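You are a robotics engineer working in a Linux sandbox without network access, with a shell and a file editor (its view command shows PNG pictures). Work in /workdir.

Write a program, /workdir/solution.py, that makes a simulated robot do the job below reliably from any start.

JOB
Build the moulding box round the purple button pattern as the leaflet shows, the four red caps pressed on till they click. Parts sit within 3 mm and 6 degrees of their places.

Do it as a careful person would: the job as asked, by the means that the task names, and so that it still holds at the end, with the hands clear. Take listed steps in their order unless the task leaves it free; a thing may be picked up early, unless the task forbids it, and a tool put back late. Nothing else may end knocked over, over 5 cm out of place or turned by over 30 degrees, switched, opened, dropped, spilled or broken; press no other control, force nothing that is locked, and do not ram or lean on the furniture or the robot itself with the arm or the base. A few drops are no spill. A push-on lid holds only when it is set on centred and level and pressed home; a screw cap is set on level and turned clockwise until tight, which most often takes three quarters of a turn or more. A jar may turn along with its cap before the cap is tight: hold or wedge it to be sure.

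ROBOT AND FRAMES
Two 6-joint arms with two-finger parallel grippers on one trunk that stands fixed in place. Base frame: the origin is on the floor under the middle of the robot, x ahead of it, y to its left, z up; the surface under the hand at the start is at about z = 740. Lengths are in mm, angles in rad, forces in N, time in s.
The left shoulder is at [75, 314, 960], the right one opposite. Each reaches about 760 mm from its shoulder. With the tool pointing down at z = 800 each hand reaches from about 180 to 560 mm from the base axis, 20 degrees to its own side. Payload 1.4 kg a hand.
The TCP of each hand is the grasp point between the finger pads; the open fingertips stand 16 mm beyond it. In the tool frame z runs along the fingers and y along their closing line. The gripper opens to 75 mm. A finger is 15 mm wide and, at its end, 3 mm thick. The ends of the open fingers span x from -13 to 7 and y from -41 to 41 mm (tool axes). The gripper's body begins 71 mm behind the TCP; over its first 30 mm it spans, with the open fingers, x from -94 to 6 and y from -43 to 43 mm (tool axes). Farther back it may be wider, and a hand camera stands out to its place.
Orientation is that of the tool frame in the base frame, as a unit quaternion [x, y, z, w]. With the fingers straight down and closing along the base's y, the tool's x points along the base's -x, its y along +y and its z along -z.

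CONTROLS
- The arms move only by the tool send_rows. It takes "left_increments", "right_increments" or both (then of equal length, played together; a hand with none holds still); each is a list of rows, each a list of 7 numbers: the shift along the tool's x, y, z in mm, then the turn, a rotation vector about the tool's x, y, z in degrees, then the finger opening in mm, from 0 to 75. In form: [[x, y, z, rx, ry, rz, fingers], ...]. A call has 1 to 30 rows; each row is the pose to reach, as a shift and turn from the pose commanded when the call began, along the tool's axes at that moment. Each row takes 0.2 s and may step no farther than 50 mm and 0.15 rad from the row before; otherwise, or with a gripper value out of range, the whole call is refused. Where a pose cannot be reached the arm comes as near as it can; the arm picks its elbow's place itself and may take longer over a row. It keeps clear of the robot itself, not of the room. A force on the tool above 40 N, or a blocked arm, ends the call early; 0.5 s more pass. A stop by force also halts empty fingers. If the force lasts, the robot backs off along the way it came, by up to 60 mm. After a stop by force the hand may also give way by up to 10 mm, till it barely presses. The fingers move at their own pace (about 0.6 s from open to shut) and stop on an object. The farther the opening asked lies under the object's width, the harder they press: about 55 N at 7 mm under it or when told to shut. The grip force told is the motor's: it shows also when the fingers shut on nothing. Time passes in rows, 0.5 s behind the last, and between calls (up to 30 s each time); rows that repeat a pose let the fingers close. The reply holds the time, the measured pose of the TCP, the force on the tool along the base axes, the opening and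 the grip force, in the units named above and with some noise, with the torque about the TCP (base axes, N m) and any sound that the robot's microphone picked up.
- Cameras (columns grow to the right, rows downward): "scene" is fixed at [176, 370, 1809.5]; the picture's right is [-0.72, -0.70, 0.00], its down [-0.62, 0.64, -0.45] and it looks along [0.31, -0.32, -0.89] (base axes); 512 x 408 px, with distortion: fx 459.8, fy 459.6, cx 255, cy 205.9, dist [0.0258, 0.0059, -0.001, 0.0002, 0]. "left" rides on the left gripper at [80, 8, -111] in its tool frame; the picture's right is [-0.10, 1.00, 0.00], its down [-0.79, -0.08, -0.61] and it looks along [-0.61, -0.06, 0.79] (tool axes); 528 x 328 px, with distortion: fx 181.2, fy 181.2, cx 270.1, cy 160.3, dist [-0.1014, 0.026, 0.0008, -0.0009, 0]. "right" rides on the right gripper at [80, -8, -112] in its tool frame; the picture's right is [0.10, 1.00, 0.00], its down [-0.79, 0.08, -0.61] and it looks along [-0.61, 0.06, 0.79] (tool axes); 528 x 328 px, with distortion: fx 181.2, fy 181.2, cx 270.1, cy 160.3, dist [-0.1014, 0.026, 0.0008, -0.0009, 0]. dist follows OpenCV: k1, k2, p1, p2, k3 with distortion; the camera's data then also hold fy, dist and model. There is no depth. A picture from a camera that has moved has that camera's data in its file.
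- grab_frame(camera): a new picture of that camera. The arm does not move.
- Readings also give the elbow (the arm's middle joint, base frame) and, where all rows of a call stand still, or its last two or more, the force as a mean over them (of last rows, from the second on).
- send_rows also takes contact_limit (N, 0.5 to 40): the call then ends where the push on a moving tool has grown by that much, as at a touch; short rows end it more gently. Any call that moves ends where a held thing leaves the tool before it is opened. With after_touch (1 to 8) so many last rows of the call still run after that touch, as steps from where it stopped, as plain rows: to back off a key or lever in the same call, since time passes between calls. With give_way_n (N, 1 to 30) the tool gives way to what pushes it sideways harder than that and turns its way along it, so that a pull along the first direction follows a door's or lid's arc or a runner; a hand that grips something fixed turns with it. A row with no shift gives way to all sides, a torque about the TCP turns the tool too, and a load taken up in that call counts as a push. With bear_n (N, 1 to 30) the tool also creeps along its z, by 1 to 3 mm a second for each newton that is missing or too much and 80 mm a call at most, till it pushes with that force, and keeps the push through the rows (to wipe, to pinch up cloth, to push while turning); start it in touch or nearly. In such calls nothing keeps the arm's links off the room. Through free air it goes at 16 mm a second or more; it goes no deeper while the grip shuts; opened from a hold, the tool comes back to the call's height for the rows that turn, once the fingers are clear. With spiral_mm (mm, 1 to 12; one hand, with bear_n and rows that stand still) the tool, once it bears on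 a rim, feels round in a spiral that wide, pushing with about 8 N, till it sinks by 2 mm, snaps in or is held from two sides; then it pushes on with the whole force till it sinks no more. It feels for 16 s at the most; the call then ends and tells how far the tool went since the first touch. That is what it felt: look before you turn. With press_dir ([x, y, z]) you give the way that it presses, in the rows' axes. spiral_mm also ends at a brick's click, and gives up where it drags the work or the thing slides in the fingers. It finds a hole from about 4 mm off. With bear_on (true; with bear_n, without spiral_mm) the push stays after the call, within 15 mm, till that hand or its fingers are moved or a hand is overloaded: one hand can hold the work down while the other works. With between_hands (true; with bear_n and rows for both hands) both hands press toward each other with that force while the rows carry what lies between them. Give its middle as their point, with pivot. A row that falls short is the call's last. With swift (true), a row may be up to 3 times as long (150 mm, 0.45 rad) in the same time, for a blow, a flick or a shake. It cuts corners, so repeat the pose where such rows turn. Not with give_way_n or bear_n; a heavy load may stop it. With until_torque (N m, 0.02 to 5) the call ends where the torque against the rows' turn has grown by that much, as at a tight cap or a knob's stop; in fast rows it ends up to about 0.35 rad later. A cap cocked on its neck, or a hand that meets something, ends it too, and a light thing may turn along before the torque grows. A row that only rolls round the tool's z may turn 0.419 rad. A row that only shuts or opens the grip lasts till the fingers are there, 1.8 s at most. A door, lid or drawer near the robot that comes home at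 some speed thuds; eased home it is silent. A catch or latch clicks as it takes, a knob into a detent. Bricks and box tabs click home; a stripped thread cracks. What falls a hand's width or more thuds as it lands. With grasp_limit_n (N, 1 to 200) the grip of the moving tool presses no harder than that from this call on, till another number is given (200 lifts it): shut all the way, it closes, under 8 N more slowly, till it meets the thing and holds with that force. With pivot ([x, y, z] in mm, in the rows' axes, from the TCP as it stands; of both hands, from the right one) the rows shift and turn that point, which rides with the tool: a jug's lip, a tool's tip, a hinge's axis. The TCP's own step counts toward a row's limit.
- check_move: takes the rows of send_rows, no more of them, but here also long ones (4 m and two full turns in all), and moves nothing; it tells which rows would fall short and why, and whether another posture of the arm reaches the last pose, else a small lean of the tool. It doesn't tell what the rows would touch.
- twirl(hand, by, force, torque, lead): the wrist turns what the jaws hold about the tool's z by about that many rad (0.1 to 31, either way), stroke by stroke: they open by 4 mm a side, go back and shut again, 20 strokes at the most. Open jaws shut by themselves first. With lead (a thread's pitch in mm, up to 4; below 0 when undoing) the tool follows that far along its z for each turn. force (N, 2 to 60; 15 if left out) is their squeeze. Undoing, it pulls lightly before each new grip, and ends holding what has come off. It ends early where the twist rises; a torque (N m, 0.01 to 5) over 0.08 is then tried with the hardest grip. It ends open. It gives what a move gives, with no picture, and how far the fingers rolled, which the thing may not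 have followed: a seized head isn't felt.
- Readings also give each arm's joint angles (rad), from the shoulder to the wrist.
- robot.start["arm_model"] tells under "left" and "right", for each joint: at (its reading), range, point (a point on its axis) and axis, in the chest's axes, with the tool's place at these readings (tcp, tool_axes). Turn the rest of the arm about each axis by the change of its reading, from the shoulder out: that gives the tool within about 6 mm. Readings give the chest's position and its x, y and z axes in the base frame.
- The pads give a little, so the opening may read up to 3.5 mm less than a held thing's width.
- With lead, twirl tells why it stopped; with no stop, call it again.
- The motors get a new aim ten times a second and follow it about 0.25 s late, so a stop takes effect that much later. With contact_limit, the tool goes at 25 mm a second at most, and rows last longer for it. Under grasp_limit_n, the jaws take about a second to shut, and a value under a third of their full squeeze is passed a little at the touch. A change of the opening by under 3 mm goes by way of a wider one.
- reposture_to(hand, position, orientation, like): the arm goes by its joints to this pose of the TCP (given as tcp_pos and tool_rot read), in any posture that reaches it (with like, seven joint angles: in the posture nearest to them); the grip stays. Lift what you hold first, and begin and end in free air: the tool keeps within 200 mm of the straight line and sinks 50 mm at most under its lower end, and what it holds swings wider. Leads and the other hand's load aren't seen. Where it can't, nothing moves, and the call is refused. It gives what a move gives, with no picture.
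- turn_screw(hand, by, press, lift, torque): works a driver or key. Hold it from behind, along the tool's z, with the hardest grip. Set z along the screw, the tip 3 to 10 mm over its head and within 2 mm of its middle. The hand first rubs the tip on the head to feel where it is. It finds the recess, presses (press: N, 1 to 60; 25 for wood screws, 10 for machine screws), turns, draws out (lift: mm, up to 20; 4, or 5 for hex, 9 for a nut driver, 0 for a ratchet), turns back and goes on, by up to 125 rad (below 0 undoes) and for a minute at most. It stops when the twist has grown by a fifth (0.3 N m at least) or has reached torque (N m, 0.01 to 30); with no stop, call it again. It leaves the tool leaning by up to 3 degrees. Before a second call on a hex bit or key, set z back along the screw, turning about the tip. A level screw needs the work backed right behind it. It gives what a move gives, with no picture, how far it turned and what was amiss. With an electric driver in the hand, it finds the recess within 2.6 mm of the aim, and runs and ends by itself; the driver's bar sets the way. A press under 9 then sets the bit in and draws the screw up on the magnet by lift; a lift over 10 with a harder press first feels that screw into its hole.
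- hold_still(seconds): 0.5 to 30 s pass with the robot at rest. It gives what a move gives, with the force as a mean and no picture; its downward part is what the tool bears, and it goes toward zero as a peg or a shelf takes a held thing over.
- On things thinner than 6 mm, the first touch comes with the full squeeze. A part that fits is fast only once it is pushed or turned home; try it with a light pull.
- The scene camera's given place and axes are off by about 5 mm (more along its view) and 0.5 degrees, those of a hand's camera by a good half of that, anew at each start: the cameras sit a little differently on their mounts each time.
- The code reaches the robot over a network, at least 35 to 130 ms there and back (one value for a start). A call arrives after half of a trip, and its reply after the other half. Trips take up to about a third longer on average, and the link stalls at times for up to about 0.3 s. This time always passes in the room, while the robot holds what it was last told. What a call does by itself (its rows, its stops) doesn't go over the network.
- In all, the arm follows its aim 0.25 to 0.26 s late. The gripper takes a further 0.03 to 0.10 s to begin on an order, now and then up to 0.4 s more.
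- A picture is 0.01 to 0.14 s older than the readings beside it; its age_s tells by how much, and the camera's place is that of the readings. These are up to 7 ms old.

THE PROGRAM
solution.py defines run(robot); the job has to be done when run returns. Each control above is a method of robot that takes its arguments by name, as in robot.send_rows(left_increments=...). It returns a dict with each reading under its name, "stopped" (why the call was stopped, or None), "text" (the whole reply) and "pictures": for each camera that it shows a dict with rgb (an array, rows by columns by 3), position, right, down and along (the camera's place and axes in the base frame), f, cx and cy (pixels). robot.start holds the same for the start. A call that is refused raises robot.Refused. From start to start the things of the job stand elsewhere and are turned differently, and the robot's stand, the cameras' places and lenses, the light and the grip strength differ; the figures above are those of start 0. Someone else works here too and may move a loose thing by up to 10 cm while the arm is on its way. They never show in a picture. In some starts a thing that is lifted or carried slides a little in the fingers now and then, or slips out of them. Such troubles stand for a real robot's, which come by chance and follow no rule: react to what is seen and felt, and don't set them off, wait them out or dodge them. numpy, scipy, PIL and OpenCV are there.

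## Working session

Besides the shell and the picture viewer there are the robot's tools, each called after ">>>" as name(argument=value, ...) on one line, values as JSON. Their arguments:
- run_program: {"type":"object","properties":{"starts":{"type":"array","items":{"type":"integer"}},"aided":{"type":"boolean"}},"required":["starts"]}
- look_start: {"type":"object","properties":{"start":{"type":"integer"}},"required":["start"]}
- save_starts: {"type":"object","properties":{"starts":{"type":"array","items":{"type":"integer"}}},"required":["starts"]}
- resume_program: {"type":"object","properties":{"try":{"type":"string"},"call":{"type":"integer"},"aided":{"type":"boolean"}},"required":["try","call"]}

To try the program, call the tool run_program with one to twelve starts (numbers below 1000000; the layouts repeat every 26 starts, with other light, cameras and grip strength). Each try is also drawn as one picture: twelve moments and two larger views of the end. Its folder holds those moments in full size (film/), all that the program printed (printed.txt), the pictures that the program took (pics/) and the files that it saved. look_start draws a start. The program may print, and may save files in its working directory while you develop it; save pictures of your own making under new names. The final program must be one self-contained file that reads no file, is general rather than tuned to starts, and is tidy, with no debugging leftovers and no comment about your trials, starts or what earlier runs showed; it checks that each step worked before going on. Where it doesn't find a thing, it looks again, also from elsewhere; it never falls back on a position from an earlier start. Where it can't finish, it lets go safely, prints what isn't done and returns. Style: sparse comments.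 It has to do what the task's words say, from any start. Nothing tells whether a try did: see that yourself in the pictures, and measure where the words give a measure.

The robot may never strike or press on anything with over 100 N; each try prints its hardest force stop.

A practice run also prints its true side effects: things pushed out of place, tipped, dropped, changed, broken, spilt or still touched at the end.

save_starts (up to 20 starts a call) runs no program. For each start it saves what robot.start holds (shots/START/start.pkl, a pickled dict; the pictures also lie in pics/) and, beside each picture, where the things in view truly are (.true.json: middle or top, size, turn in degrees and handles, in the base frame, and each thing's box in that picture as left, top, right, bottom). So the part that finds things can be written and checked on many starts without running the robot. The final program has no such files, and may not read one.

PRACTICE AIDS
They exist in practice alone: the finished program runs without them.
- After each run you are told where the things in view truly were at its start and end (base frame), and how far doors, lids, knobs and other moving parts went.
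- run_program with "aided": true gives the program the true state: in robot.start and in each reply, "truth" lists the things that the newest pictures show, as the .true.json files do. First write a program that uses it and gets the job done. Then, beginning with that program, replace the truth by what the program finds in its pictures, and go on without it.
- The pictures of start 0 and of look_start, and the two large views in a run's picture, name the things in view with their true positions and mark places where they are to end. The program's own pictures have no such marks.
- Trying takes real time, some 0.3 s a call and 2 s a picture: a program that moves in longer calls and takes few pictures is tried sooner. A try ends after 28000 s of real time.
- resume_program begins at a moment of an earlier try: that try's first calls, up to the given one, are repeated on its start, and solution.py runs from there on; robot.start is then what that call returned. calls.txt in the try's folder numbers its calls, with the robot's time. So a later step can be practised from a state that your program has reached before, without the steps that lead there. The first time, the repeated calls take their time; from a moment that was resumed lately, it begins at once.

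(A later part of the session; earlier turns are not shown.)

```bash
cd /workdir; ls; ls src w; wc -l src/*; cat w/build.sh
```

```text
__pycache__
pics
runs
shots
solution.py
src
start0
w
src:
1_geom.py
2_shapes.py
3_kit.py
4_vision.py
5_bench.py
6_arm.py
7_cell.py
8_plan.py
9_job.py
x_log.py

w:
a.png
a0.png
a1.py
a13.png
a2.py
a3.py
b.png
ba.py
build.sh
dev.py
dims.py
dims2.py
e1.py
e2.py
e3.py
e4.py
e5.py
ed.py
fit0.py
fric.py
j1.py
keys.pkl
l1.py
l2.py
lag.pkl
layouts.pkl
located.pkl
m0.png
m1.png
m2.png
models0.py
mont.py
o1
o2
old
p1.py
par.pkl
plot.py
reach.py
s.sh
src_014
stats.pkl
sub.py
t.py
t2.py
t3.py
t4.py
t5.py
t6.py
v.py
   202 src/1_geom.py
   169 src/2_shapes.py
   140 src/3_kit.py
   312 src/4_vision.py
   209 src/5_bench.py
   312 src/6_arm.py
   117 src/7_cell.py
   206 src/8_plan.py
   215 src/9_job.py
    50 src/x_log.py
  1932 total
cat src/[1-9]_*.py src/x_log.py $1 > solution.py; python3 -m py_compile solution.py && wc -l solution.py
```

```bash
cd /workdir; cat src/1_geom* src/2_shapes* src/3_kit*
```

```text
import functools
import itertools
import math

import cv2
import numpy as np
from scipy.spatial import ConvexHull
from scipy.spatial.transform import Rotation

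X, Y, Z = np.eye(3)
SIDES = ("left", "right")


# ---------------------------------------------------------------- frames

def norm(v):
    return float(np.linalg.norm(v))


def unit(v):
    v = np.asarray(v, float)
    return v / np.maximum(np.linalg.norm(v, axis=-1, keepdims=True), 1e-12)


def rotation(vec):
    return cv2.Rodrigues(np.asarray(vec, float).reshape(3, 1))[0]


def rotvec(R):
    return Rotation.from_matrix(R).as_rotvec()


def turn(axis, degrees):
    return rotation(unit(axis) * math.radians(degrees))


def frame(p=(0, 0, 0), R=None):
    T = np.eye(4)
    T[:3, 3] = p
    if R is not None:
        T[:3, :3] = R
    return T


def inverse(T):
    return frame(-T[:3, :3].T @ T[:3, 3], T[:3, :3].T)


def apply(T, points):
    return np.asarray(points, float) @ T[:3, :3].T + T[:3, 3]


def shifted(T, offset):
    return frame(T[:3, 3] + offset, T[:3, :3])


def nudged(T, d):
    """T shifted by d[:3] and turned by d[3:] about its own origin, in the parent's axes."""
    return frame(T[:3, 3] + d[:3], rotation(d[3:]) @ T[:3, :3])


def gap(T, start):
    """The nudge that takes start to T."""
    return np.r_[T[:3, 3] - start[:3, 3], rotvec(T[:3, :3] @ start[:3, :3].T)]


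def pivoted(about, d):
    """The motion that shifts a point by d[:3] and turns all else about it by d[3:]."""
    return frame(about + d[:3], rotation(d[3:])) @ frame(-np.asarray(about))


def spread_of(shift, degrees):
    """Covariance of a nudge from its standard deviations."""
    return np.diag(np.r_[np.ones(3) * shift, np.ones(3) * np.radians(degrees)] ** 2)


def twice(R):
    return np.kron(np.eye(2), R)


def skew(v):
    return np.array([[0, -v[2], v[1]], [v[2], 0, -v[0]], [-v[1], v[0], 0.0]])


def angle(a, b):
    return math.degrees(math.acos(np.clip(unit(a) @ unit(b), -1, 1)))


def wrap(degrees):
    return (degrees + 180) % 360 - 180


def heading(v):
    return math.degrees(math.atan2(v[1], v[0]))


def swing(a, b):
    """The shortest rotation that takes direction a to direction b."""
    axis = np.cross(a, b)
    if norm(axis) < 1e-9:
        axis = np.cross(a, X if abs(unit(a)[0]) < 0.9 else Y)
    return turn(axis, angle(a, b))


def tool_down(azimuth, lean=0.0, roll=0.0):
    """Fingers down, spun by roll, then leant so that their tips point out along the azimuth."""
    return turn(Z, azimuth) @ turn(Y, -lean) @ turn(Z, roll) @ np.diag([-1.0, 1.0, -1.0])


# ---------------------------------------------------------------- kinematics

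class Kinematics:
    """Closed-form model of one arm: yaw, three pitches, wrist yaw and roll."""

    JOINTS = [0, 1, 3, 4, 5, 6]
    STRAIGHT = np.array([0, math.pi / 2, 0, 0, math.pi / 2, 0])

    def __init__(self, model, chest):
        T, points, axes = np.eye(4), [], []
        for j, q in zip(self.JOINTS, self.STRAIGHT):
            point, axis = np.add(model["point"][j], chest), unit(model["axis"][j])
            points.append(apply(T, point))
            axes.append(T[:3, :3] @ axis)
            R = rotation(axis * (q - model["at"][j]))
            T = T @ frame(point - R @ point, R)
        tcp = apply(T, np.add(model["tcp"], chest))
        self.low, self.high = np.array(model["range"])[self.JOINTS].T
        self.base = np.array([points[0][0], points[0][1], points[1][2]])
        self.offset = points[1][0] - points[0][0]
        self.upper = points[2][0] - points[1][0]
        fore = points[3] - points[2]
        self.fore, self.crook = math.hypot(fore[0], fore[2]), math.atan2(fore[2], fore[0])
        self.link = points[4][0] - points[3][0]
        self.hand = np.array([points[3][2] - tcp[2], 0, tcp[0] - points[4][0]])
        self.signs = np.sign([axes[0][2], axes[4][2], axes[5][0]])

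    def chain(self, q):
        """The tool's pose, and a point on each joint's axis with that axis."""
        yaw = self.signs[0] * q[0]
        out, across = np.array([math.cos(yaw), math.sin(yaw), 0]), np.array([-math.sin(yaw), math.cos(yaw), 0])
        pitch = q[1] - math.pi / 2 + np.array([0, q[2] - self.crook, q[2] + q[3]])
        links = np.cos(pitch)[:, None] * out - np.sin(pitch)[:, None] * Z
        shoulder = self.base + self.offset * out
        elbow, wrist, knuckle = shoulder + np.cumsum(links * [[self.upper], [self.fore], [self.link]], axis=0)
        up = math.sin(pitch[2]) * out + math.cos(pitch[2]) * Z
        side, roll = self.signs[1] * (q[4] - math.pi / 2), self.signs[2] * q[5]
        z = math.cos(side) * links[2] + math.sin(side) * across
        y = math.cos(side) * across - math.sin(side) * links[2]
        R = np.array([math.sin(roll) * y - math.cos(roll) * up, math.cos(roll) * y + math.sin(roll) * up, z]).T
        points = np.array([self.base, shoulder, elbow, wrist, knuckle, knuckle])
        axes = np.array([self.signs[0] * Z, across, across, across, self.signs[1] * up, self.signs[2] * z])
        return frame(knuckle + R @ self.hand, R), points, axes

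    def pose(self, q):
        return self.chain(q)[0]

    def jacobian(self, q):
        T, points, axes = self.chain(q)
        return np.vstack([np.cross(axes, T[:3, 3] - points).T, axes.T])

    def solve(self, T, least_bend=0.0):
        """Joint angles for one pose or a stack of poses; the arm stretches toward one too far."""
        R, x, z = T[..., :3, :3], T[..., :3, 0], T[..., :3, 2]
        knuckle = T[..., :3, 3] - R @ self.hand - self.base
        yaw = np.arctan2(knuckle[..., 1], knuckle[..., 0])
        out = np.stack([np.cos(yaw), np.sin(yaw), 0 * yaw], -1)
        across = np.stack([-np.sin(yaw), np.cos(yaw), 0 * yaw], -1)
        side = np.arcsin(np.clip((z * across).sum(-1), -1, 1))
        pitch = np.arctan2(-z[..., 2], (z * out).sum(-1))
        up = np.sin(pitch)[..., None] * out + np.cos(pitch)[..., None] * Z
        roll = np.arctan2((T[..., :3, 1] * up).sum(-1), -(x * up).sum(-1))
        r = np.hypot(knuckle[..., 0], knuckle[..., 1]) - self.offset - self.link * np.cos(pitch)
        drop = -knuckle[..., 2] - self.link * np.sin(pitch)
        cosine = (r * r + drop * drop - self.upper ** 2 - self.fore ** 2) / (2 * self.upper * self.fore)
        bend = np.arccos(np.clip(cosine, -1, math.cos(least_bend)))
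        upper = np.arctan2(drop, r) - np.arctan2(self.fore * np.sin(bend), self.upper + self.fore * np.cos(bend))
        elbow = bend + self.crook
        return np.stack([self.signs[0] * yaw, upper + math.pi / 2, elbow, pitch - upper - elbow,
                         self.signs[1] * side + math.pi / 2, self.signs[2] * roll], -1)

    def slack(self, q):
        """How far (rad) the posture is from the nearest joint limit or the stretched elbow."""
        room = np.minimum(q - self.low, self.high - q)
        room[..., 2] = np.minimum(room[..., 2], (q[..., 2] - self.crook) / 3)
        return room.min(-1)

    def loads(self, q):
        """Rough torques (N m) of the arm's own weight on its joints."""
        T, points, axes = self.chain(q)
        centres = np.vstack([(points[1:4] + points[2:5]) / 2, points[4] + 60 * T[:3, 2]])
        levers = (np.cross(centres - points[:, None], -Z) * axes[:, None]).sum(-1)
        return (levers * (np.arange(4) >= np.minimum(np.arange(6) - 1, 3)[:, None])) @ [0.012, 0.009, 0.004, 0.008]

    def refine(self, q, T):
        """Joint angles that agree both with rounded readings and with the pose read."""
        weight = np.array([10.0] * 3 + [1200.0] * 3)
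        J = self.jacobian(q) * weight[:, None]
        return q + np.linalg.solve(J.T @ J + np.eye(6) / 0.0006 ** 2, J.T @ (gap(T, self.pose(q)) * weight))

    def joints_of(self, reply, side):
        T = frame(reply[side + "_tcp_pos"], Rotation.from_quat(reply[side + "_tool_rot"]).as_matrix())
        return self.refine(np.array(reply[side + "_joint angles"])[self.JOINTS], T)


# ---------------------------------------------------------------- shapes

COLOURS = {
    "table": (158, 155, 149), "board": (170, 143, 115), "wood": (205, 165, 108), "plate": (235, 224, 206),
    "paper": (240, 229, 210), "post": (102, 101, 99), "steel": (145, 139, 130), "finger": (48, 46, 44),
    "red": (230, 72, 58), "green": (82, 160, 75), "yellow": (240, 200, 55), "blue": (95, 142, 188),
    "purple": (168, 124, 196), "grey": (120, 121, 121), "hole": (25, 25, 25),
}
STUFF = list(COLOURS)
PALETTE = np.array(list(COLOURS.values()), float)


class Solid:
    """The convex hull of some points. Only marked solids are matched against pictures."""

    def __init__(self, points, stuff, marked=True):
        hull = ConvexHull(points)
        points = np.asarray(points, float)
        same = np.abs(hull.equations[:, None] - hull.equations).max(-1) < 1e-5
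        first, face = np.unique(same.argmax(1), return_inverse=True)
        self.planes = hull.equations[first]
        self.corners = points[hull.vertices]
        edges = [(*np.delete(hull.simplices[i], k), face[i], face[n])
                 for i, row in enumerate(hull.neighbors) for k, n in enumerate(row) if face[i] < face[n]]
        edges = np.array(edges)
        self.ends, self.faces = points[edges[:, :2]], self.planes[edges[:, 2:]]
        self.stuff, self.marked = STUFF.index(stuff), marked
        self.centre = (self.corners.min(0) + self.corners.max(0)) / 2
        self.radius = np.linalg.norm(self.corners - self.centre, axis=1).max()

    def skin(self, spacing):
        """Points about evenly spread over the corners, edges and faces."""
        points = [self.corners]
        points += [np.linspace(a, b, math.ceil(norm(b - a) / spacing) + 1) for a, b in self.ends]
        grid = np.stack(np.meshgrid(*map(np.arange, self.corners.min(0), self.corners.max(0), [spacing] * 3)), -1)
        grid = grid.reshape(-1, 3)
        height = grid @ self.planes[:, :3].T + self.planes[:, 3]
        under = (height.max(1) < 0) & (height.max(1) > -spacing)
        points.append((grid - height.max(1)[:, None] * self.planes[height.argmax(1), :3])[under])
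        points = np.vstack(points)
        return points[np.sort(np.unique(np.round(points / (0.7 * spacing)), axis=0, return_index=True)[1])]


def box(x, y, z, stuff, bevel=0.0, marked=True):
    corners = np.array(list(itertools.product(x, y, z)), float)
    inward = np.sign(corners.mean(0) - corners) * bevel
    return Solid(np.vstack([corners + inward * (1 - axis) for axis in np.eye(3)]), stuff, marked)


def lathe(profile, stuff, at=(0, 0, 0), facets=24, marked=True):
    a = np.arange(facets) * 2 * math.pi / facets
    grow = 1 + (1 - math.cos(math.pi / facets)) * 2 / 3
    rings = [np.c_[r * grow * np.cos(a), r * grow * np.sin(a), z + 0 * a] for r, z in profile]
    return Solid(np.vstack(rings) + at, stuff, marked)


class Shape:
    """A rigid union of convex solids."""

    def __init__(self, solids):
        self.solids = solids
        self.centres = np.array([s.centre for s in solids])
        self.radii = np.array([s.radius for s in solids])
        self.stuffs = np.array([s.stuff for s in solids])
        self.corners = np.vstack([s.corners for s in solids])
        marked = [s for s in solids if s.marked]
        self.ends = np.vstack([s.ends for s in marked] + [np.zeros((0, 2, 3))])
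        self.faces = np.vstack([s.faces for s in marked] + [np.zeros((0, 2, 4))])
        self.owner = np.repeat([i for i, s in enumerate(solids) if s.marked], [len(s.ends) for s in marked]).astype(int)

    def cast(self, origin, rays):
        """Distance, solid and surface normal of each unit ray's first hit."""
        depth, which, normal = np.full(len(rays), np.inf), np.zeros(len(rays), int), np.zeros((len(rays), 3))
        offset = self.centres - origin
        along = rays @ offset.T
        near = ((offset ** 2).sum(1) - along ** 2 < self.radii ** 2) & (along > -self.radii)
        for k in np.flatnonzero(near.any(0)):
            rows, planes = np.flatnonzero(near[:, k]), self.solids[k].planes
            slope = rays[rows] @ planes[:, :3].T
            slope[np.abs(slope) < 1e-9] = 1e-9
            t = -(planes[:, :3] @ origin + planes[:, 3]) / slope
            entries = np.where(slope < 0, t, -np.inf)
            entry = entries.max(1)
            hit = (entry < np.where(slope > 0, t, np.inf).min(1)) & (entry > 0) & (entry < depth[rows])
            rows = rows[hit]
            depth[rows], which[rows], normal[rows] = entry[hit], k, planes[entries[hit].argmax(1), :3]
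        return depth, which, normal

    def outline(self, eye):
        """Edges that are silhouettes or sharp creases from this point of view."""
        front = self.faces[:, :, :3] @ eye + self.faces[:, :, 3] > 0
        sharp = (self.faces[:, 0, :3] * self.faces[:, 1, :3]).sum(1) < 0.5
        keep = (front[:, 0] != front[:, 1]) | (front[:, 0] & sharp)
        return self.ends[keep], self.owner[keep]

    def clearance(self, points, reach):
        """A lower bound on each point's distance from the shape; negative inside, reach at most."""
        result = np.full(len(points), float(reach))
        apart = (points ** 2).sum(1)[:, None] - 2 * points @ self.centres.T + (self.centres ** 2).sum(1)
        near = apart < (self.radii + reach) ** 2
        for k in np.flatnonzero(near.any(0)):
            rows, planes = np.flatnonzero(near[:, k]), self.solids[k].planes
            result[rows] = np.minimum(result[rows], (points[rows] @ planes[:, :3].T + planes[:, 3]).max(1))
        return result


class Body:
    def __init__(self, shape, pose=np.eye(4), marked=False):
        self.shape, self.pose, self.marked = shape, pose, marked

    def moved(self, motion):
        return Body(self.shape, motion @ self.pose, self.marked)


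class Ground:
    """A height map of the bench, in 1 mm cells."""

    CORNER, SIZE = np.array([-400, -640]), (780, 1240)
    MARGINS = (0, 2, 4, 7, 12, 22)

    def __init__(self, bodies, under=None):
        self.height = np.full(self.SIZE, TABLE, np.float32) if under is None else under.height.copy()
        for body in bodies:
            for solid in body.shape.solids:
                self.stamp(solid, body.pose)

    def stamp(self, solid, pose):
        corners = apply(pose, solid.corners)[:, :2] - self.CORNER
        low = np.clip(np.floor(corners.min(0)), 0, self.SIZE).astype(int)
        high = np.clip(np.ceil(corners.max(0)) + 1, 0, self.SIZE).astype(int)
        x, y = np.arange(low[0], high[0])[:, None] + self.CORNER[0], np.arange(low[1], high[1]) + self.CORNER[1]
        top, bottom = np.full(high - low, np.inf), np.full(high - low, -np.inf)
        for a, b, c, d in solid.planes @ inverse(pose):
            c = c if abs(c) > 1e-6 else 1e-6
            level = (0.01 - a * x - b * y - d) / c
            top, bottom = (np.minimum(top, level), bottom) if c > 0 else (top, np.maximum(bottom, level))
        cells = self.height[low[0]:high[0], low[1]:high[1]]
        np.maximum(cells, np.where(top >= bottom, top, TABLE), out=cells)

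    def grown(self):
        maps = [self.height]
        for step in np.diff(self.MARGINS):
            maps.append(cv2.dilate(maps[-1], cv2.getStructuringElement(cv2.MORPH_ELLIPSE, (2 * step + 1,) * 2)))
        return np.stack(maps, -1).reshape(-1, len(maps))

    def shrunk(self):
        return cv2.erode(self.height, np.ones((3, 3))).ravel()

    def cells(self, points):
        ij = np.clip((points[..., :2] - self.CORNER + 0.5).astype(int), 0, np.subtract(self.SIZE, 1))
        return ij[..., 0] * self.SIZE[1] + ij[..., 1]

    def clearance(self, points):
        """How far each point is from what stands on the bench, 24 mm at most."""
        above = points[..., 2:].astype(np.float32) - self.grown[self.cells(points)]
        return np.minimum(above, np.float32(self.MARGINS) * 1.05 + 0.9).max(-1)

    def lift(self, points):
        """How far each set of points must rise, or may sink, to rest on the bench."""
        return (self.shrunk[self.cells(points)] - points[..., 2]).max(-1)


def placed(poses, points):
    """The points as each of a stack of poses puts them."""
    return points @ np.swapaxes(poses[..., :3, :3], -1, -2) + poses[..., None, :3, 3]


# ---------------------------------------------------------------- the kit
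# All places are in the base's frame: its middle at board level, x toward the leaflet, y toward the wall racks.

BENCH_LEVEL, TABLE, PLATE, POCKET, POST, STUD, WALL, NOTCH = 748.5, -8.5, 20.0, 15.3, 68.0, 6.5, 47.5, 40.7
POSTS = [(52, 68), (52, -68), (-52, 68), (-52, -68)]
PEGS = [(0, 54), (0, -54)]
RACKS, RACK_Y = {"short wall": (-90, -30), "notched wall": (30, 90)}, 245
PINCH = np.array([0, 0, 9.0])
QUARTERS = list(itertools.product((-1, 1), (-1, 1)))


def board_shape():
    solids = [box((-199.6, 329.1), (-369.3, 369.3), (TABLE, 0), "board"),
              box((-230, 700), (-800, 800), (-40, TABLE), "table", marked=False),
              box((27.1, 62.9), (-217.9, -182.1), (0, 25.9), "wood"),
              Solid([(x + d, y, z) for x, z in ((132.2, 6.2), (283.1, 268.4)) for y in (-209.7, 209.7) for d in (0, 2)],
                    "paper")]
    for s, t in QUARTERS:
        solids.append(box((s * 85.9, s * 95.4), (t * 75.8, t * 110.4), (0, 7.85), "wood"))
        solids.append(box((s * 60.8, s * 95.4), (t * 100.8, t * 110.4), (0, 7.85), "wood"))
    for name, half in (("short wall", 34.8), ("notched wall", 49.9)):
        for x, s in itertools.product(RACKS[name], (-1, 1)):
            solids.append(box((x + s * 3.7, x + s * 11.3), (RACK_Y - half, RACK_Y + half), (0, 11.8), "wood"))
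    return Shape(solids)


def base_shape():
    def peg(x, y, z):
        return lathe([(3, z), (3, z + STUD - 1.5), (1.8, z + STUD)], "steel", (x, y, 0), 8, marked=False)

    long, wide, half, slot = 99.87, 84.85, 11.87, 3.5
    solids = [box((-wide, wide), (-long, long), (0, POCKET), "plate")] + [peg(x, y, PLATE) for x, y in PEGS]
    for s in (-1, 1):
        solids.append(box((s * 27.8, s * wide), (-long, long), (0, PLATE), "plate"))
        solids.append(box((-wide, wide), (s * 40.8, s * long), (0, PLATE), "plate"))
    for x, y in POSTS:
        solids.append(peg(x, y, POST))
        for along_x, along_y in (((-4.9, half),) * 2, ((slot, half), (-half, half)), ((-half, half), (slot, half)),
                                 ((-half, -slot),) * 2):
            solids.append(box(x + np.sign(x) * np.array(along_x), y + np.sign(y) * np.array(along_y),
                              (PLATE, POST), "post"))
    return Shape(solids)


def finger_solids(width):
    slices = [(15.3, 3.0, -6, -0.2), (-8.8, 7.0, -28.3, 0.7), (-50, 24, -60, 2.2), (-62, 27, -94, 2.2)]
    return [Solid([(x, s * (width / 2 + y), z) for z, outer, back, inner in slices[i:i + 2]
                   for x in (5.7, back) for y in (inner, outer)], "finger", marked=i < 2)
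            for i in range(3) for s in (-1, 1)]


PALM = box((-94, 8), (-50, 50), (-170, -62), "finger", marked=False)
HAND_CAMERA = [box((66, 102), (-24, 24), (-134, -96), "finger", 8, False),
               box((8, 80), (-12, 12), (-165, -112), "finger", 4, False)]


@functools.lru_cache(None)
def hand_shape(half_millimetres):
    return Shape(finger_solids(half_millimetres / 2) + [PALM])


@functools.lru_cache(None)
def hand_points(width):
    """Points on the hand, with the room that each should keep."""
    spacings = [4, 4, 9, 9, 18, 18, 25, 12, 20]
    points = np.vstack([s.skin(d) for s, d in zip(finger_solids(width) + [PALM] + HAND_CAMERA, spacings)])
    return points, np.interp(-points[:, 2], [0, 60], [1.0, 5.0])


class Kind:
    """A sort of part. Its frame stands in the middle of its foot, with x along its length.

    grips: (centre, closing axis, width, cost). rock: how far (degrees) the jaws may be aslant when they take it.
    entry: the height from which it is let into its seat. lets: (height, roll, pitch, cost) at which it may be let go.
    """

    def __init__(self, name, solids, middle, spins, rests, grips, rock, entry, lets):
        self.name, self.shape, self.middle = name, Shape(solids), np.array([0, 0, middle])
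        self.grips, self.rock, self.entry = grips, rock, entry
        self.colour = STUFF[solids[0].stuff]
        self.radius = np.linalg.norm(self.shape.corners - self.middle, axis=1).max()
        self.points = np.vstack([s.skin(min(6, self.radius / 4)) for s in solids if s.marked])
        self.round = spins > 2
        self.spins = np.array([frame(R=turn(Z, a)) for a in np.arange(spins) * 360 / spins])
        self.rests = [np.eye(3)] + [turn(axis, degrees) for axis, degrees in rests]
        self.lets = np.unique(np.vstack([np.array([(0, 0, 0, 0)] + lets) * [1, s, s, 1] for s in (-1, 1)]), axis=0)

    def grasps(self):
        """Tool poses in the part's frame, with the width and the cost of each."""
        rows = []
        for (centre, axis, width, cost), lean in itertools.product(self.grips, range(-180, 180, 6)):
            for y in (axis, -axis):
                z = -Z if y[2] == 0 else Y
                pose = frame(centre, turn(y, lean) @ np.array([np.cross(y, z), y, z]).T) @ frame(-PINCH)
                points, room = hand_points(round(width + 6))
                if (self.shape.clearance(apply(pose, points), 8) > room).all():
                    rows.append((pose, width, cost))
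        return tuple(map(np.array, zip(*rows)))


def kit():
    over, side = (X, 180), (X, 90)
    relief = [Solid([(x, y, z) for x, y in ((-29, -11), (-29, 11), (-9, 0)) for z in (16, 18)], "purple", False),
              box((8, 15), (-11, 11), (16, 18), "purple", marked=False),
              box((20, 27), (-11, 11), (16, 18), "purple", marked=False)]
    thick, wall_lets = (-2.87, 2.87), [(8, 0, 0, 0.6), (16, 0, 0, 1), (16, 2, 0, 1.6), (30, 3.5, 0, 3), (38, 7, 0, 5)]
    pitches = [(0, 0, 5, 1), (0, 0, 10, 3)]
    kinds = [
        Kind("pattern", [box((-39.95, 39.95), (-26.95, 26.95), (0, 16), "purple", 0.7)] + relief, 8, 1, [over, side, (X, -90)],
             [((x, 0, z), Y, 54, abs(x) / 30 + (z > 14) * 0.3) for x in (-24, -12, 0, 12, 24) for z in (14, 16)],
             10, PLATE - POCKET, [(0, 4, 0, 0.7), (0, 8, 0, 2), (0, 12, 0, 4)]),
        Kind("cone", [lathe([(7.87, 0), (7.87, 12.6), (5.04, 19.8)], "green")], 10, 36, [side, over],
             [((0, 0, z), Y, 16, cost) for z, cost in ((8, 0.5), (11, 0), (13, 0.3), (15, 1), (17, 2))],
             12, STUD, pitches + [(2.5, 0, 0, 1), (2.5, 0, 5, 2)]),
        Kind("notched wall", [box((-62.5, 62.5), thick, (0, NOTCH), "blue", 0.6)]
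             + [box((s * 15.9, s * 62.5), thick, (0, WALL), "blue", 0.6) for s in (-1, 1)], 23, 2, [side, over],
             [((x, 0, z), Y, 6, abs(x) / 40 + (z > 30) * 0.2) for x in (-24, -12, 0, 12, 24) for z in (29, 36)]
             + [((x, 0, z), X, 46.5, 1 + (z - 50) / 2) for x in (-39.25, 39.25) for z in (50, 51.5)],
             18, POST - PLATE, wall_lets),
        Kind("short wall", [box((-46.4, 46.4), thick, (0, WALL), "blue", 0.7)], 23.7, 2, [side, (Y, 90)],
             [((x, 0, z), Y, 6, abs(x) / 40 + (z - 36) / 20) for x in (-30, -20, -10, 0, 10, 20, 30) for z in (36, 43)],
             18, POST - PLATE, wall_lets),
        Kind("cap", [lathe([(13.8, 0), (13.8, 12.9), (12.8, 13.9)], "red")], 7, 36, [over, side],
             [((0, 0, z), Y, 28, cost) for z, cost in ((3, 1), (7, 0.6), (11, 0), (12.5, 0.4))], 12, STUD, pitches),
        Kind("bridge", [box((-66.2, 66.2), (-15, 15), (4, 20.4), "grey")]
             + [box((s * 57.1, s * 66.2), (-15, 15), (0, 20.4), "grey") for s in (-1, 1)]
             + [lathe([(6.8, 3.9), (6.8, 20.5)], "hole", facets=16)], 12, 2, [side, over],
             [((x, 0, z), Y, 30, abs(x) / 30 + (z - 14) / 10) for x in (-30, -15, 0, 15, 30) for z in (14, 18)],
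             24, WALL - NOTCH, [(0, 5, 0, 1), (0, 10, 0, 3)]),
        Kind("pin", [lathe([(3.95, 0), (5.75, 3), (5.75, 51)], "yellow", facets=16),
                     lathe([(5.75, 50.5), (12.7, 58.2), (12.7, 70.8), (12, 71.5)], "yellow")], 52, 36, [side, over],
             [((0, 0, z), Y, 26, cost) for z, cost in ((66, 0), (68, 0.3))], 12, 45, [(10, 0, 0, 0.5), (20, 0, 0, 1)]),
    ]
    return {kind.name: kind for kind in kinds}


BOARD, BASE, KINDS = board_shape(), base_shape(), kit()
```

```bash
cd /workdir; cat src/6_arm*
```

```text
# ---------------------------------------------------------------- the arms

FLEX = np.array([0, 1.1, 1.1, 7, 7, 7]) / 1000
GIVE = 1 / np.array([80, 80, 80, 10, 10, 10]) + FLEX
LINK = Shape([box((-50, 50), (-55, 55), (-45, 300), "finger", marked=False)])
WRIST = Shape([box((-110, 10), (-50, 50), (-290, -170), "finger", marked=False)] + HAND_CAMERA)


class Calibration:
    """Kalman filter for where an arm's camera truly is at given joint readings."""

    def __init__(self, kin, stand, lens):
        self.kin, self.stand, self.lens = kin, stand, lens
        self.offset, self.sag, self.local = np.zeros(6), FLEX.copy(), np.zeros(6)
        self.play = np.array([-3, -2, -0.5, -1, -2, -1]) / 1000
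        self.drift = spread_of(0.5, 0.1).diagonal()
        joints = np.r_[[10, 15, 20, 45, 25, 40], FLEX * 300, [0.8] * 6] / 1000
        self.spread = np.diag(np.r_[spread_of(10, 0.8).diagonal(), spread_of(3, 0.3).diagonal(), joints ** 2, self.drift])
        self.seen_at = np.zeros(6)

    @property
    def usual(self):
        """The joints' errors under a usual load."""
        return self.offset + self.sag * [0, 7.5, 4.2, 0.4, 0, 0]

    def memory(self, q):
        return math.exp(-norm(q - self.seen_at) ** 2 / 0.3 ** 2)

    def angles(self, q, way):
        return q + self.offset + self.sag * self.kin.loads(q) + self.play * way

    def camera(self, q, way):
        return nudged(self.stand @ self.kin.pose(self.angles(q, way)) @ self.lens, self.local * self.memory(q))

    def expect(self, q, way):
        """The camera's pose with its covariance, as the prior for a new picture."""
        keep = self.memory(q)
        self.local, self.seen_at = self.local * keep, q
        self.spread[-6:] *= keep
        self.spread[:, -6:] *= keep
        self.spread[-6:, -6:] += np.diag(self.drift) * (1.04 - keep ** 2)
        pose = self.camera(q, way)
        T, points, axes = self.kin.chain(self.angles(q, way))
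        T, points, axes = self.stand @ T, apply(self.stand, points), axes @ self.stand[:3, :3].T
        J = np.vstack([np.cross(axes, pose[:3, 3] - points).T, axes.T])
        rigid = [np.block([[np.eye(3), skew(at - pose[:3, 3])], [np.zeros((3, 3)), np.eye(3)]])
                 for at in (points[0], T[:3, 3])]
        self.design = np.hstack([rigid[0], rigid[1] @ twice(T[:3, :3]), J, J * self.kin.loads(q), J * way, np.eye(6)])
        return pose, self.design @ self.spread @ self.design.T

    def update(self, nudge, spread):
        prior = self.design @ self.spread @ self.design.T
        gain = np.linalg.solve(prior, self.design @ self.spread).T
        self.spread -= gain @ (prior - spread) @ gain.T
        stand, lens, offset, sag, play, local = (gain @ nudge).reshape(6, 6)
        self.stand = pivoted(apply(self.stand, self.kin.base), stand) @ self.stand
        self.lens = pivoted(np.zeros(3), lens) @ self.lens
        self.offset, self.sag = self.offset + offset, self.sag + sag
        self.play, self.local = self.play + play, self.local + local


class Trouble(Exception):
    pass


class Dropped(Exception):
    pass


class Arm:
    """One arm, moved joint by joint with its friction allowed for. Poses are true ones, in the base's frame."""

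    def __init__(self, robot, side):
        self.robot, self.side, self.reply = robot, side, robot.start
        self.kin = Kinematics(robot.start["arm_model"][side], robot.start["chest position"])
        self.q = self.kin.joints_of(robot.start, side)
        self.command, self.synced, self.way = self.q.copy(), False, np.zeros(6)
        self.lags = np.array([[-7, -9, -19, -21, -17, -15], [7, 14, 13, 21, 17, 15]]) / 1000
        self.kicks = np.array([[-3, -5, -1, -15, -10, -6], [3, 5, 1, 15, 10, 6]]) / 1000
        self.width, self.snapped, self.barred = 75.0, False, []
        self.read_mount = inverse(self.kin.pose(self.q)) @ Picture(robot.start["pictures"][side]).read
        self.mount, self.mount_spread = self.read_mount.copy(), spread_of(3, 0.3)
        self.calibration = Calibration(self.kin, np.eye(4), self.read_mount.copy())
        self.balance = np.ones(3)
        self.held, self.in_hand, self.anchor, self.held_width = None, None, None, 0.0

    @property
    def opening(self):
        return self.reply[self.side + "_width"]

    def tool(self, q=None):
        return self.calibration.camera(self.q if q is None else q, self.way) @ inverse(self.mount)

    def rough_joints(self, poses, least_bend=0.0):
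        c = self.calibration
        return self.kin.solve(inverse(c.stand) @ poses @ self.mount @ inverse(c.lens), least_bend) - c.usual

    def joints(self, pose):
        """The readings at which the tool has this pose, or comes nearest to it."""
        q, c = self.rough_joints(pose, 0.2), self.calibration
        for _ in range(2):
            error = gap(self.tool(q), c.stand @ self.kin.pose(q + c.usual) @ c.lens @ inverse(self.mount))
            q = self.rough_joints(nudged(pose, -error), 0.2)
        return np.clip(q, self.kin.low + 0.05, self.kin.high - 0.05)

    def bodies(self, links=False):
        """The hand as its own camera sees it, or the whole arm."""
        tool = self.tool()
        bodies = [Body(hand_shape(round(2 * self.opening)), tool)]
        if self.held:
            bodies.append(Body(self.held.kind.shape, tool @ self.in_hand))
        if links:
            joints = apply(self.calibration.stand, self.kin.chain(self.q)[1])
            bodies += [Body(LINK, frame(a, swing(Z, b - a))) for a, b in zip(joints[1:3], joints[2:4])]
            bodies.append(Body(WRIST, tool))
        return bodies

    def points(self, width=None):
        points = hand_points(round(max(self.opening, self.width) if width is None else width))[0]
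        return np.vstack([points, apply(self.in_hand, self.held.kind.points)]) if self.held else points

    def lag(self, way, q=None):
        """How far the command must lead joints that go up (1) or down (-1), or hold still (0)."""
        load = self.kin.loads(self.q if q is None else q)[1]
        band = self.lags + np.outer([-0.0033, 0.0018], np.eye(6)[1]) * load
        return band.mean(0) + way * (band[1] - band[0]) / 2

    def take(self, reply):
        before, self.reply, self.q = self.q, reply, self.kin.joints_of(reply, self.side)
        self.way = np.clip(self.way + (self.q - before) / 0.003, -1, 1)
        self.snapped |= "heard:" in reply["text"] and "snap" in reply["text"]

    def repose(self, q):
        """Go to a posture by its absolute pose, which also makes the commanded pose known."""
        T = self.kin.pose(q)
        try:
            self.take(self.robot.reposture_to(hand=self.side, position=T[:3, 3].tolist(), like=np.insert(q, 2, 0).tolist(),
                                              orientation=Rotation.from_matrix(T[:3, :3]).as_quat().tolist()))
        except self.robot.Refused:
            return
        self.command, self.synced = (self.q.copy(), False) if self.reply["stopped"] else (q, True)

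    def send(self, commands, width=None, gently=False):
        """Play joint commands as rows. False if the robot cut them short."""
        self.width = self.width if width is None else float(np.clip(width, 0, 75))
        rows, done = [], True
        for a, b in zip([self.command, *commands], commands):
            step = gap(self.kin.pose(b), self.kin.pose(a))
            count = max(math.ceil(max(norm(step[:3]) / 44, norm(step[3:]) / 0.13)), 1)
            rows += list(np.linspace(a, b, count + 1)[1:])
        while rows and done:
            start, batch, rows = inverse(self.kin.pose(self.command)), rows[:30], rows[30:]
            steps = [start @ self.kin.pose(q) for q in batch]
            increments = [[*T[:3, 3].tolist(), *np.degrees(rotvec(T[:3, :3])).tolist(), self.width] for T in steps]
            self.take(self.robot.send_rows(**{self.side + "_increments": increments}, **({"give_way_n": 30} if gently else {})))
            done = not self.reply["stopped"] and "out of reach" not in self.reply["text"]
            self.command, self.synced = (batch[-1], self.synced) if done else (self.q.copy(), False)
        if not done:
            self.repose(self.q + self.lag(0))
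        if self.held and self.opening < max(self.held_width - 6, 1.2):
            raise Dropped
        return done

    def follow(self, path, width=None, gently=False, rest=False):
        """Move along joint angles, each command leading by the friction of the way that its joint goes."""
        at, way, run, commands = self.q.copy(), np.zeros(6), np.zeros(6), []
        for q in path:
            step = q - at
            moving = (np.abs(step) > 0.003) | (step * way > 0)
            run = np.where(step * way > 0, run, 0) + np.abs(step) * moving
            at, way = np.where(moving, q, at), np.where(moving, np.sign(step), way)
            commands.append(at + self.lag(way, at))
        done = self.send(commands + commands[-1:] + [at + self.lag(0, at)] * rest, width, gently)
        self.way = np.where(way != 0, way, self.way)
        if done and not rest:
            self.learn(way * (run > 0.015), 0.25)
        return done

    def rest(self, width=None):
        """Take the drive out of the joints, so that nothing springs when the fingers open or shut."""
        self.send([self.q + self.lag(0)], gently=True)
        if width is not None:
            self.send([self.command], width)

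    def kick(self, change):
        """Move joints by a few milliradians with short pulses past their friction."""
        q, wanted = self.q, np.abs(change) > 0.0008
        row, gain = (change > 0).astype(int), np.array([0.9, 0.8, 0.8, 0.55, 0.45, 0.5])
        pulse = np.where(wanted, q + self.lag(np.sign(change)) + self.kicks[row, range(6)] + change / gain, q + self.lag(0))
        lead = [np.r_[pulse[:3], (q + self.lag(0))[3:]]] * int(wanted[:3].any())
        self.send(lead + [pulse, q + change + self.lag(0)], gently=True)
        short = np.clip((change - (self.q - q)) / gain, -0.006, 0.006)
        self.kicks[row, range(6)] += 0.25 * short * (wanted & (np.abs(change) < 0.012))
        note('kick', change * 1000, (self.q - q) * 1000)  #dbg

    def slopes(self, point):
        """How a point on the tool shifts, and the tool turns, with each joint."""
        stand = self.calibration.stand
        _, points, axes = self.kin.chain(self.calibration.angles(self.q, self.way))
        axes = axes @ stand[:3, :3].T
        return np.vstack([np.cross(axes, apply(self.tool(), point) - apply(stand, points)).T, axes.T])

    def errors(self, goal, point, tolerance, above=None):
        """How far the tool is from a pose in shares of the tolerance, and how each joint changes that.

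        With above, the tool is to wait that much higher, where the shoulder alone can bring it to the pose.
        """
        J, error = self.slopes(point), gap(goal @ frame(point), self.tool() @ frame(point))
        scale = np.diag(1 / tolerance)
        if above is not None:
            arc = J[:, 1] / J[2, 1]
            error, scale = error + arc * above, scale @ (np.eye(6) - np.outer(arc - np.eye(6)[2], np.eye(6)[2]))
        return scale @ error, scale @ J

    def settle(self, goal, point, tolerance, above=None, tries=8):
        """Bring the tool within the tolerance of a pose, with the wrist alone where that will do."""
        for _ in range(tries):
            error, J = self.errors(goal, point, tolerance, above)
            note('settle', error * tolerance * [1, 1, 1, 57, 57, 57])  #dbg
            if np.abs(error).max() < 1:
                return True
            for joints in ([3, 4, 5], [2, 3, 4, 5], [1, 3, 4, 5], [0, 3, 4, 5], [1, 2, 3, 4, 5], range(6)):
                change, some = np.zeros(6), J[:, joints]
                change[joints] = np.linalg.solve(some.T @ some + np.eye(len(joints)) / 0.06 ** 2, some.T @ error)
                if np.abs(error - J @ change).max() < 0.7:
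                    break
            if np.abs(change).max() > 0.022:
                self.follow([self.q + change * share for share in (0.6, 1)], gently=True, rest=True)
            else:
                self.kick(change)
        return False

    def plunge(self, point, depth):
        """Let a point on the tool down by the shoulder alone, so that the other joints keep their aim."""
        step = np.eye(6)[1] * -depth / self.slopes(point)[2, 1]
        self.follow([self.q + step * share for share in (0.3, 0.55, 0.8, 1)], gently=True)

    def wiggle(self, point, drive, force=0.0):
        """Bear down by the shoulder while the wrist shakes off its friction, so that a chamfer can guide the part."""
        slopes = self.slopes(point)[2]
        base = self.q + self.lag(np.eye(6)[1]) + np.eye(6)[1] * -drive / slopes[1] + GIVE * slopes / -1000 * force
        swing = np.array([0, 0, 0, 44, 35, 27]) / 1000
        signs = [(1, 1, 1), (-1, 1, -1), (-1, -1, 1), (1, -1, -1), (1, 1, -1), (1, -1, 1), (-1, -1, -1), (-1, 1, 1), (0, 0, 0)]
        self.send([base + swing * np.r_[0, 0, 0, s] for s in signs], gently=True)

    def lower(self, goal, beyond=0.0, pace=4.0):
        """Go straight down to a pose, and aim some millimetres beyond it."""
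        heights = np.arange(-beyond, self.tool()[2, 3] - goal[2, 3] - pace / 2, pace)[::-1]
        return self.follow([self.joints(shifted(goal, h * Z)) for h in heights if h > -beyond] +
                           [self.joints(shifted(goal, -beyond * Z))], gently=True)

    def press(self, point, forces):
        """Push down at a point on the tool with these forces in turn."""
        q, give = self.q, GIVE * (self.slopes(point)[2] / -1000)
        push = [q + self.lag(np.sign(give) * np.minimum(np.abs(give) * force / 0.02, 1)) + give * force for force in forces]
        self.send(push + push[-1:])
        note('press', forces[-1], (self.q - q) * 1000, self.reply[self.side + '_contact_force'])  #dbg

    def learn(self, way, gain):
        excess = np.clip(self.command - self.q - self.lag(way), -0.012, 0.012)
        self.lags[(way > 0).astype(int), range(6)] += gain * excess * (way != 0)

    def column(self, pose, rise):
        """Joint angles from a pose straight up, in growing steps."""
        count = math.ceil(math.sqrt(rise / 1.6))
        return [self.joints(shifted(pose, rise * (k / count) ** 1.6 * Z)) for k in range(1, count + 1)]

    def travel(self, goal, ground, width=None):
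        """Go straight up, across at a height that clears everything, and straight down."""
        ends, points = (self.tool(), goal), self.points()
        if width is not None:
            points = np.vstack([points, self.points(width)])
        floors = [apply(T, points)[:, 2].min() for T in ends]
        sweep = np.linalg.norm(apply(ends[0], points) - apply(ends[1], points), axis=1).max()
        options = []
        for level in np.arange(min(floors), max(*floors, 220) + 13, 12):
            rises = [max(level - floor, 0) for floor in floors]
            a, b = (self.joints(shifted(T, rise * Z)) for T, rise in zip(ends, rises))
            across = np.linspace(a, b, 2 + int(sweep / 20))
            room = ground.clearance(placed(np.array([self.tool(q) for q in across]), points)).min()
            options.append((-room + level / 100, rises, a, b))
            if room >= min(4 + sweep / 4, 22):
                options = options[-1:]
                break
        _, rises, a, b = min(options, key=lambda option: option[0])
        count = math.ceil(max(sweep / 32, np.abs(b - a).max() / 0.08, 1))
        across = [a + (b - a) * (1 - math.cos(math.pi * k / count)) / 2 for k in range(1, count + 1)]
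        down = self.column(goal, rises[1])[::-1][1:] + [self.joints(goal)]
        up = self.column(ends[0], rises[0])
        if not self.synced:
            self.follow(up or [self.q])
            self.repose(a + self.lag(0))
            up = []
        return self.follow(up + across + down, width)

    def shoot(self):
        picture = Picture(self.robot.grab_frame(camera=self.side)["pictures"][self.side], self.balance)
        self.q = self.kin.refine(self.q, picture.read @ inverse(self.read_mount))
        return picture

    def fit_fingers(self, picture, bodies):
        """Refine where the camera sits on the hand from the fingers' outline."""
        tool = self.tool()
        R, doubtful = twice(tool[:3, :3]), self.mount_spread[0, 0] > 1
        fingers, picture.robot = Body(picture.robot[0].shape, tool, True), []
        fit = Fit([(picture, [fingers], bodies)], tool[:3, 3], R @ self.mount_spread @ R.T, (4, 3, 2),
                  (NARROW,) * int(doubtful))
        if fit.quality > 0.6 and fit.count > 40:
            self.mount, self.mount_spread = inverse(fit.motion @ tool) @ picture.pose, R.T @ fit.spread @ R
        picture.robot = self.bodies()
```

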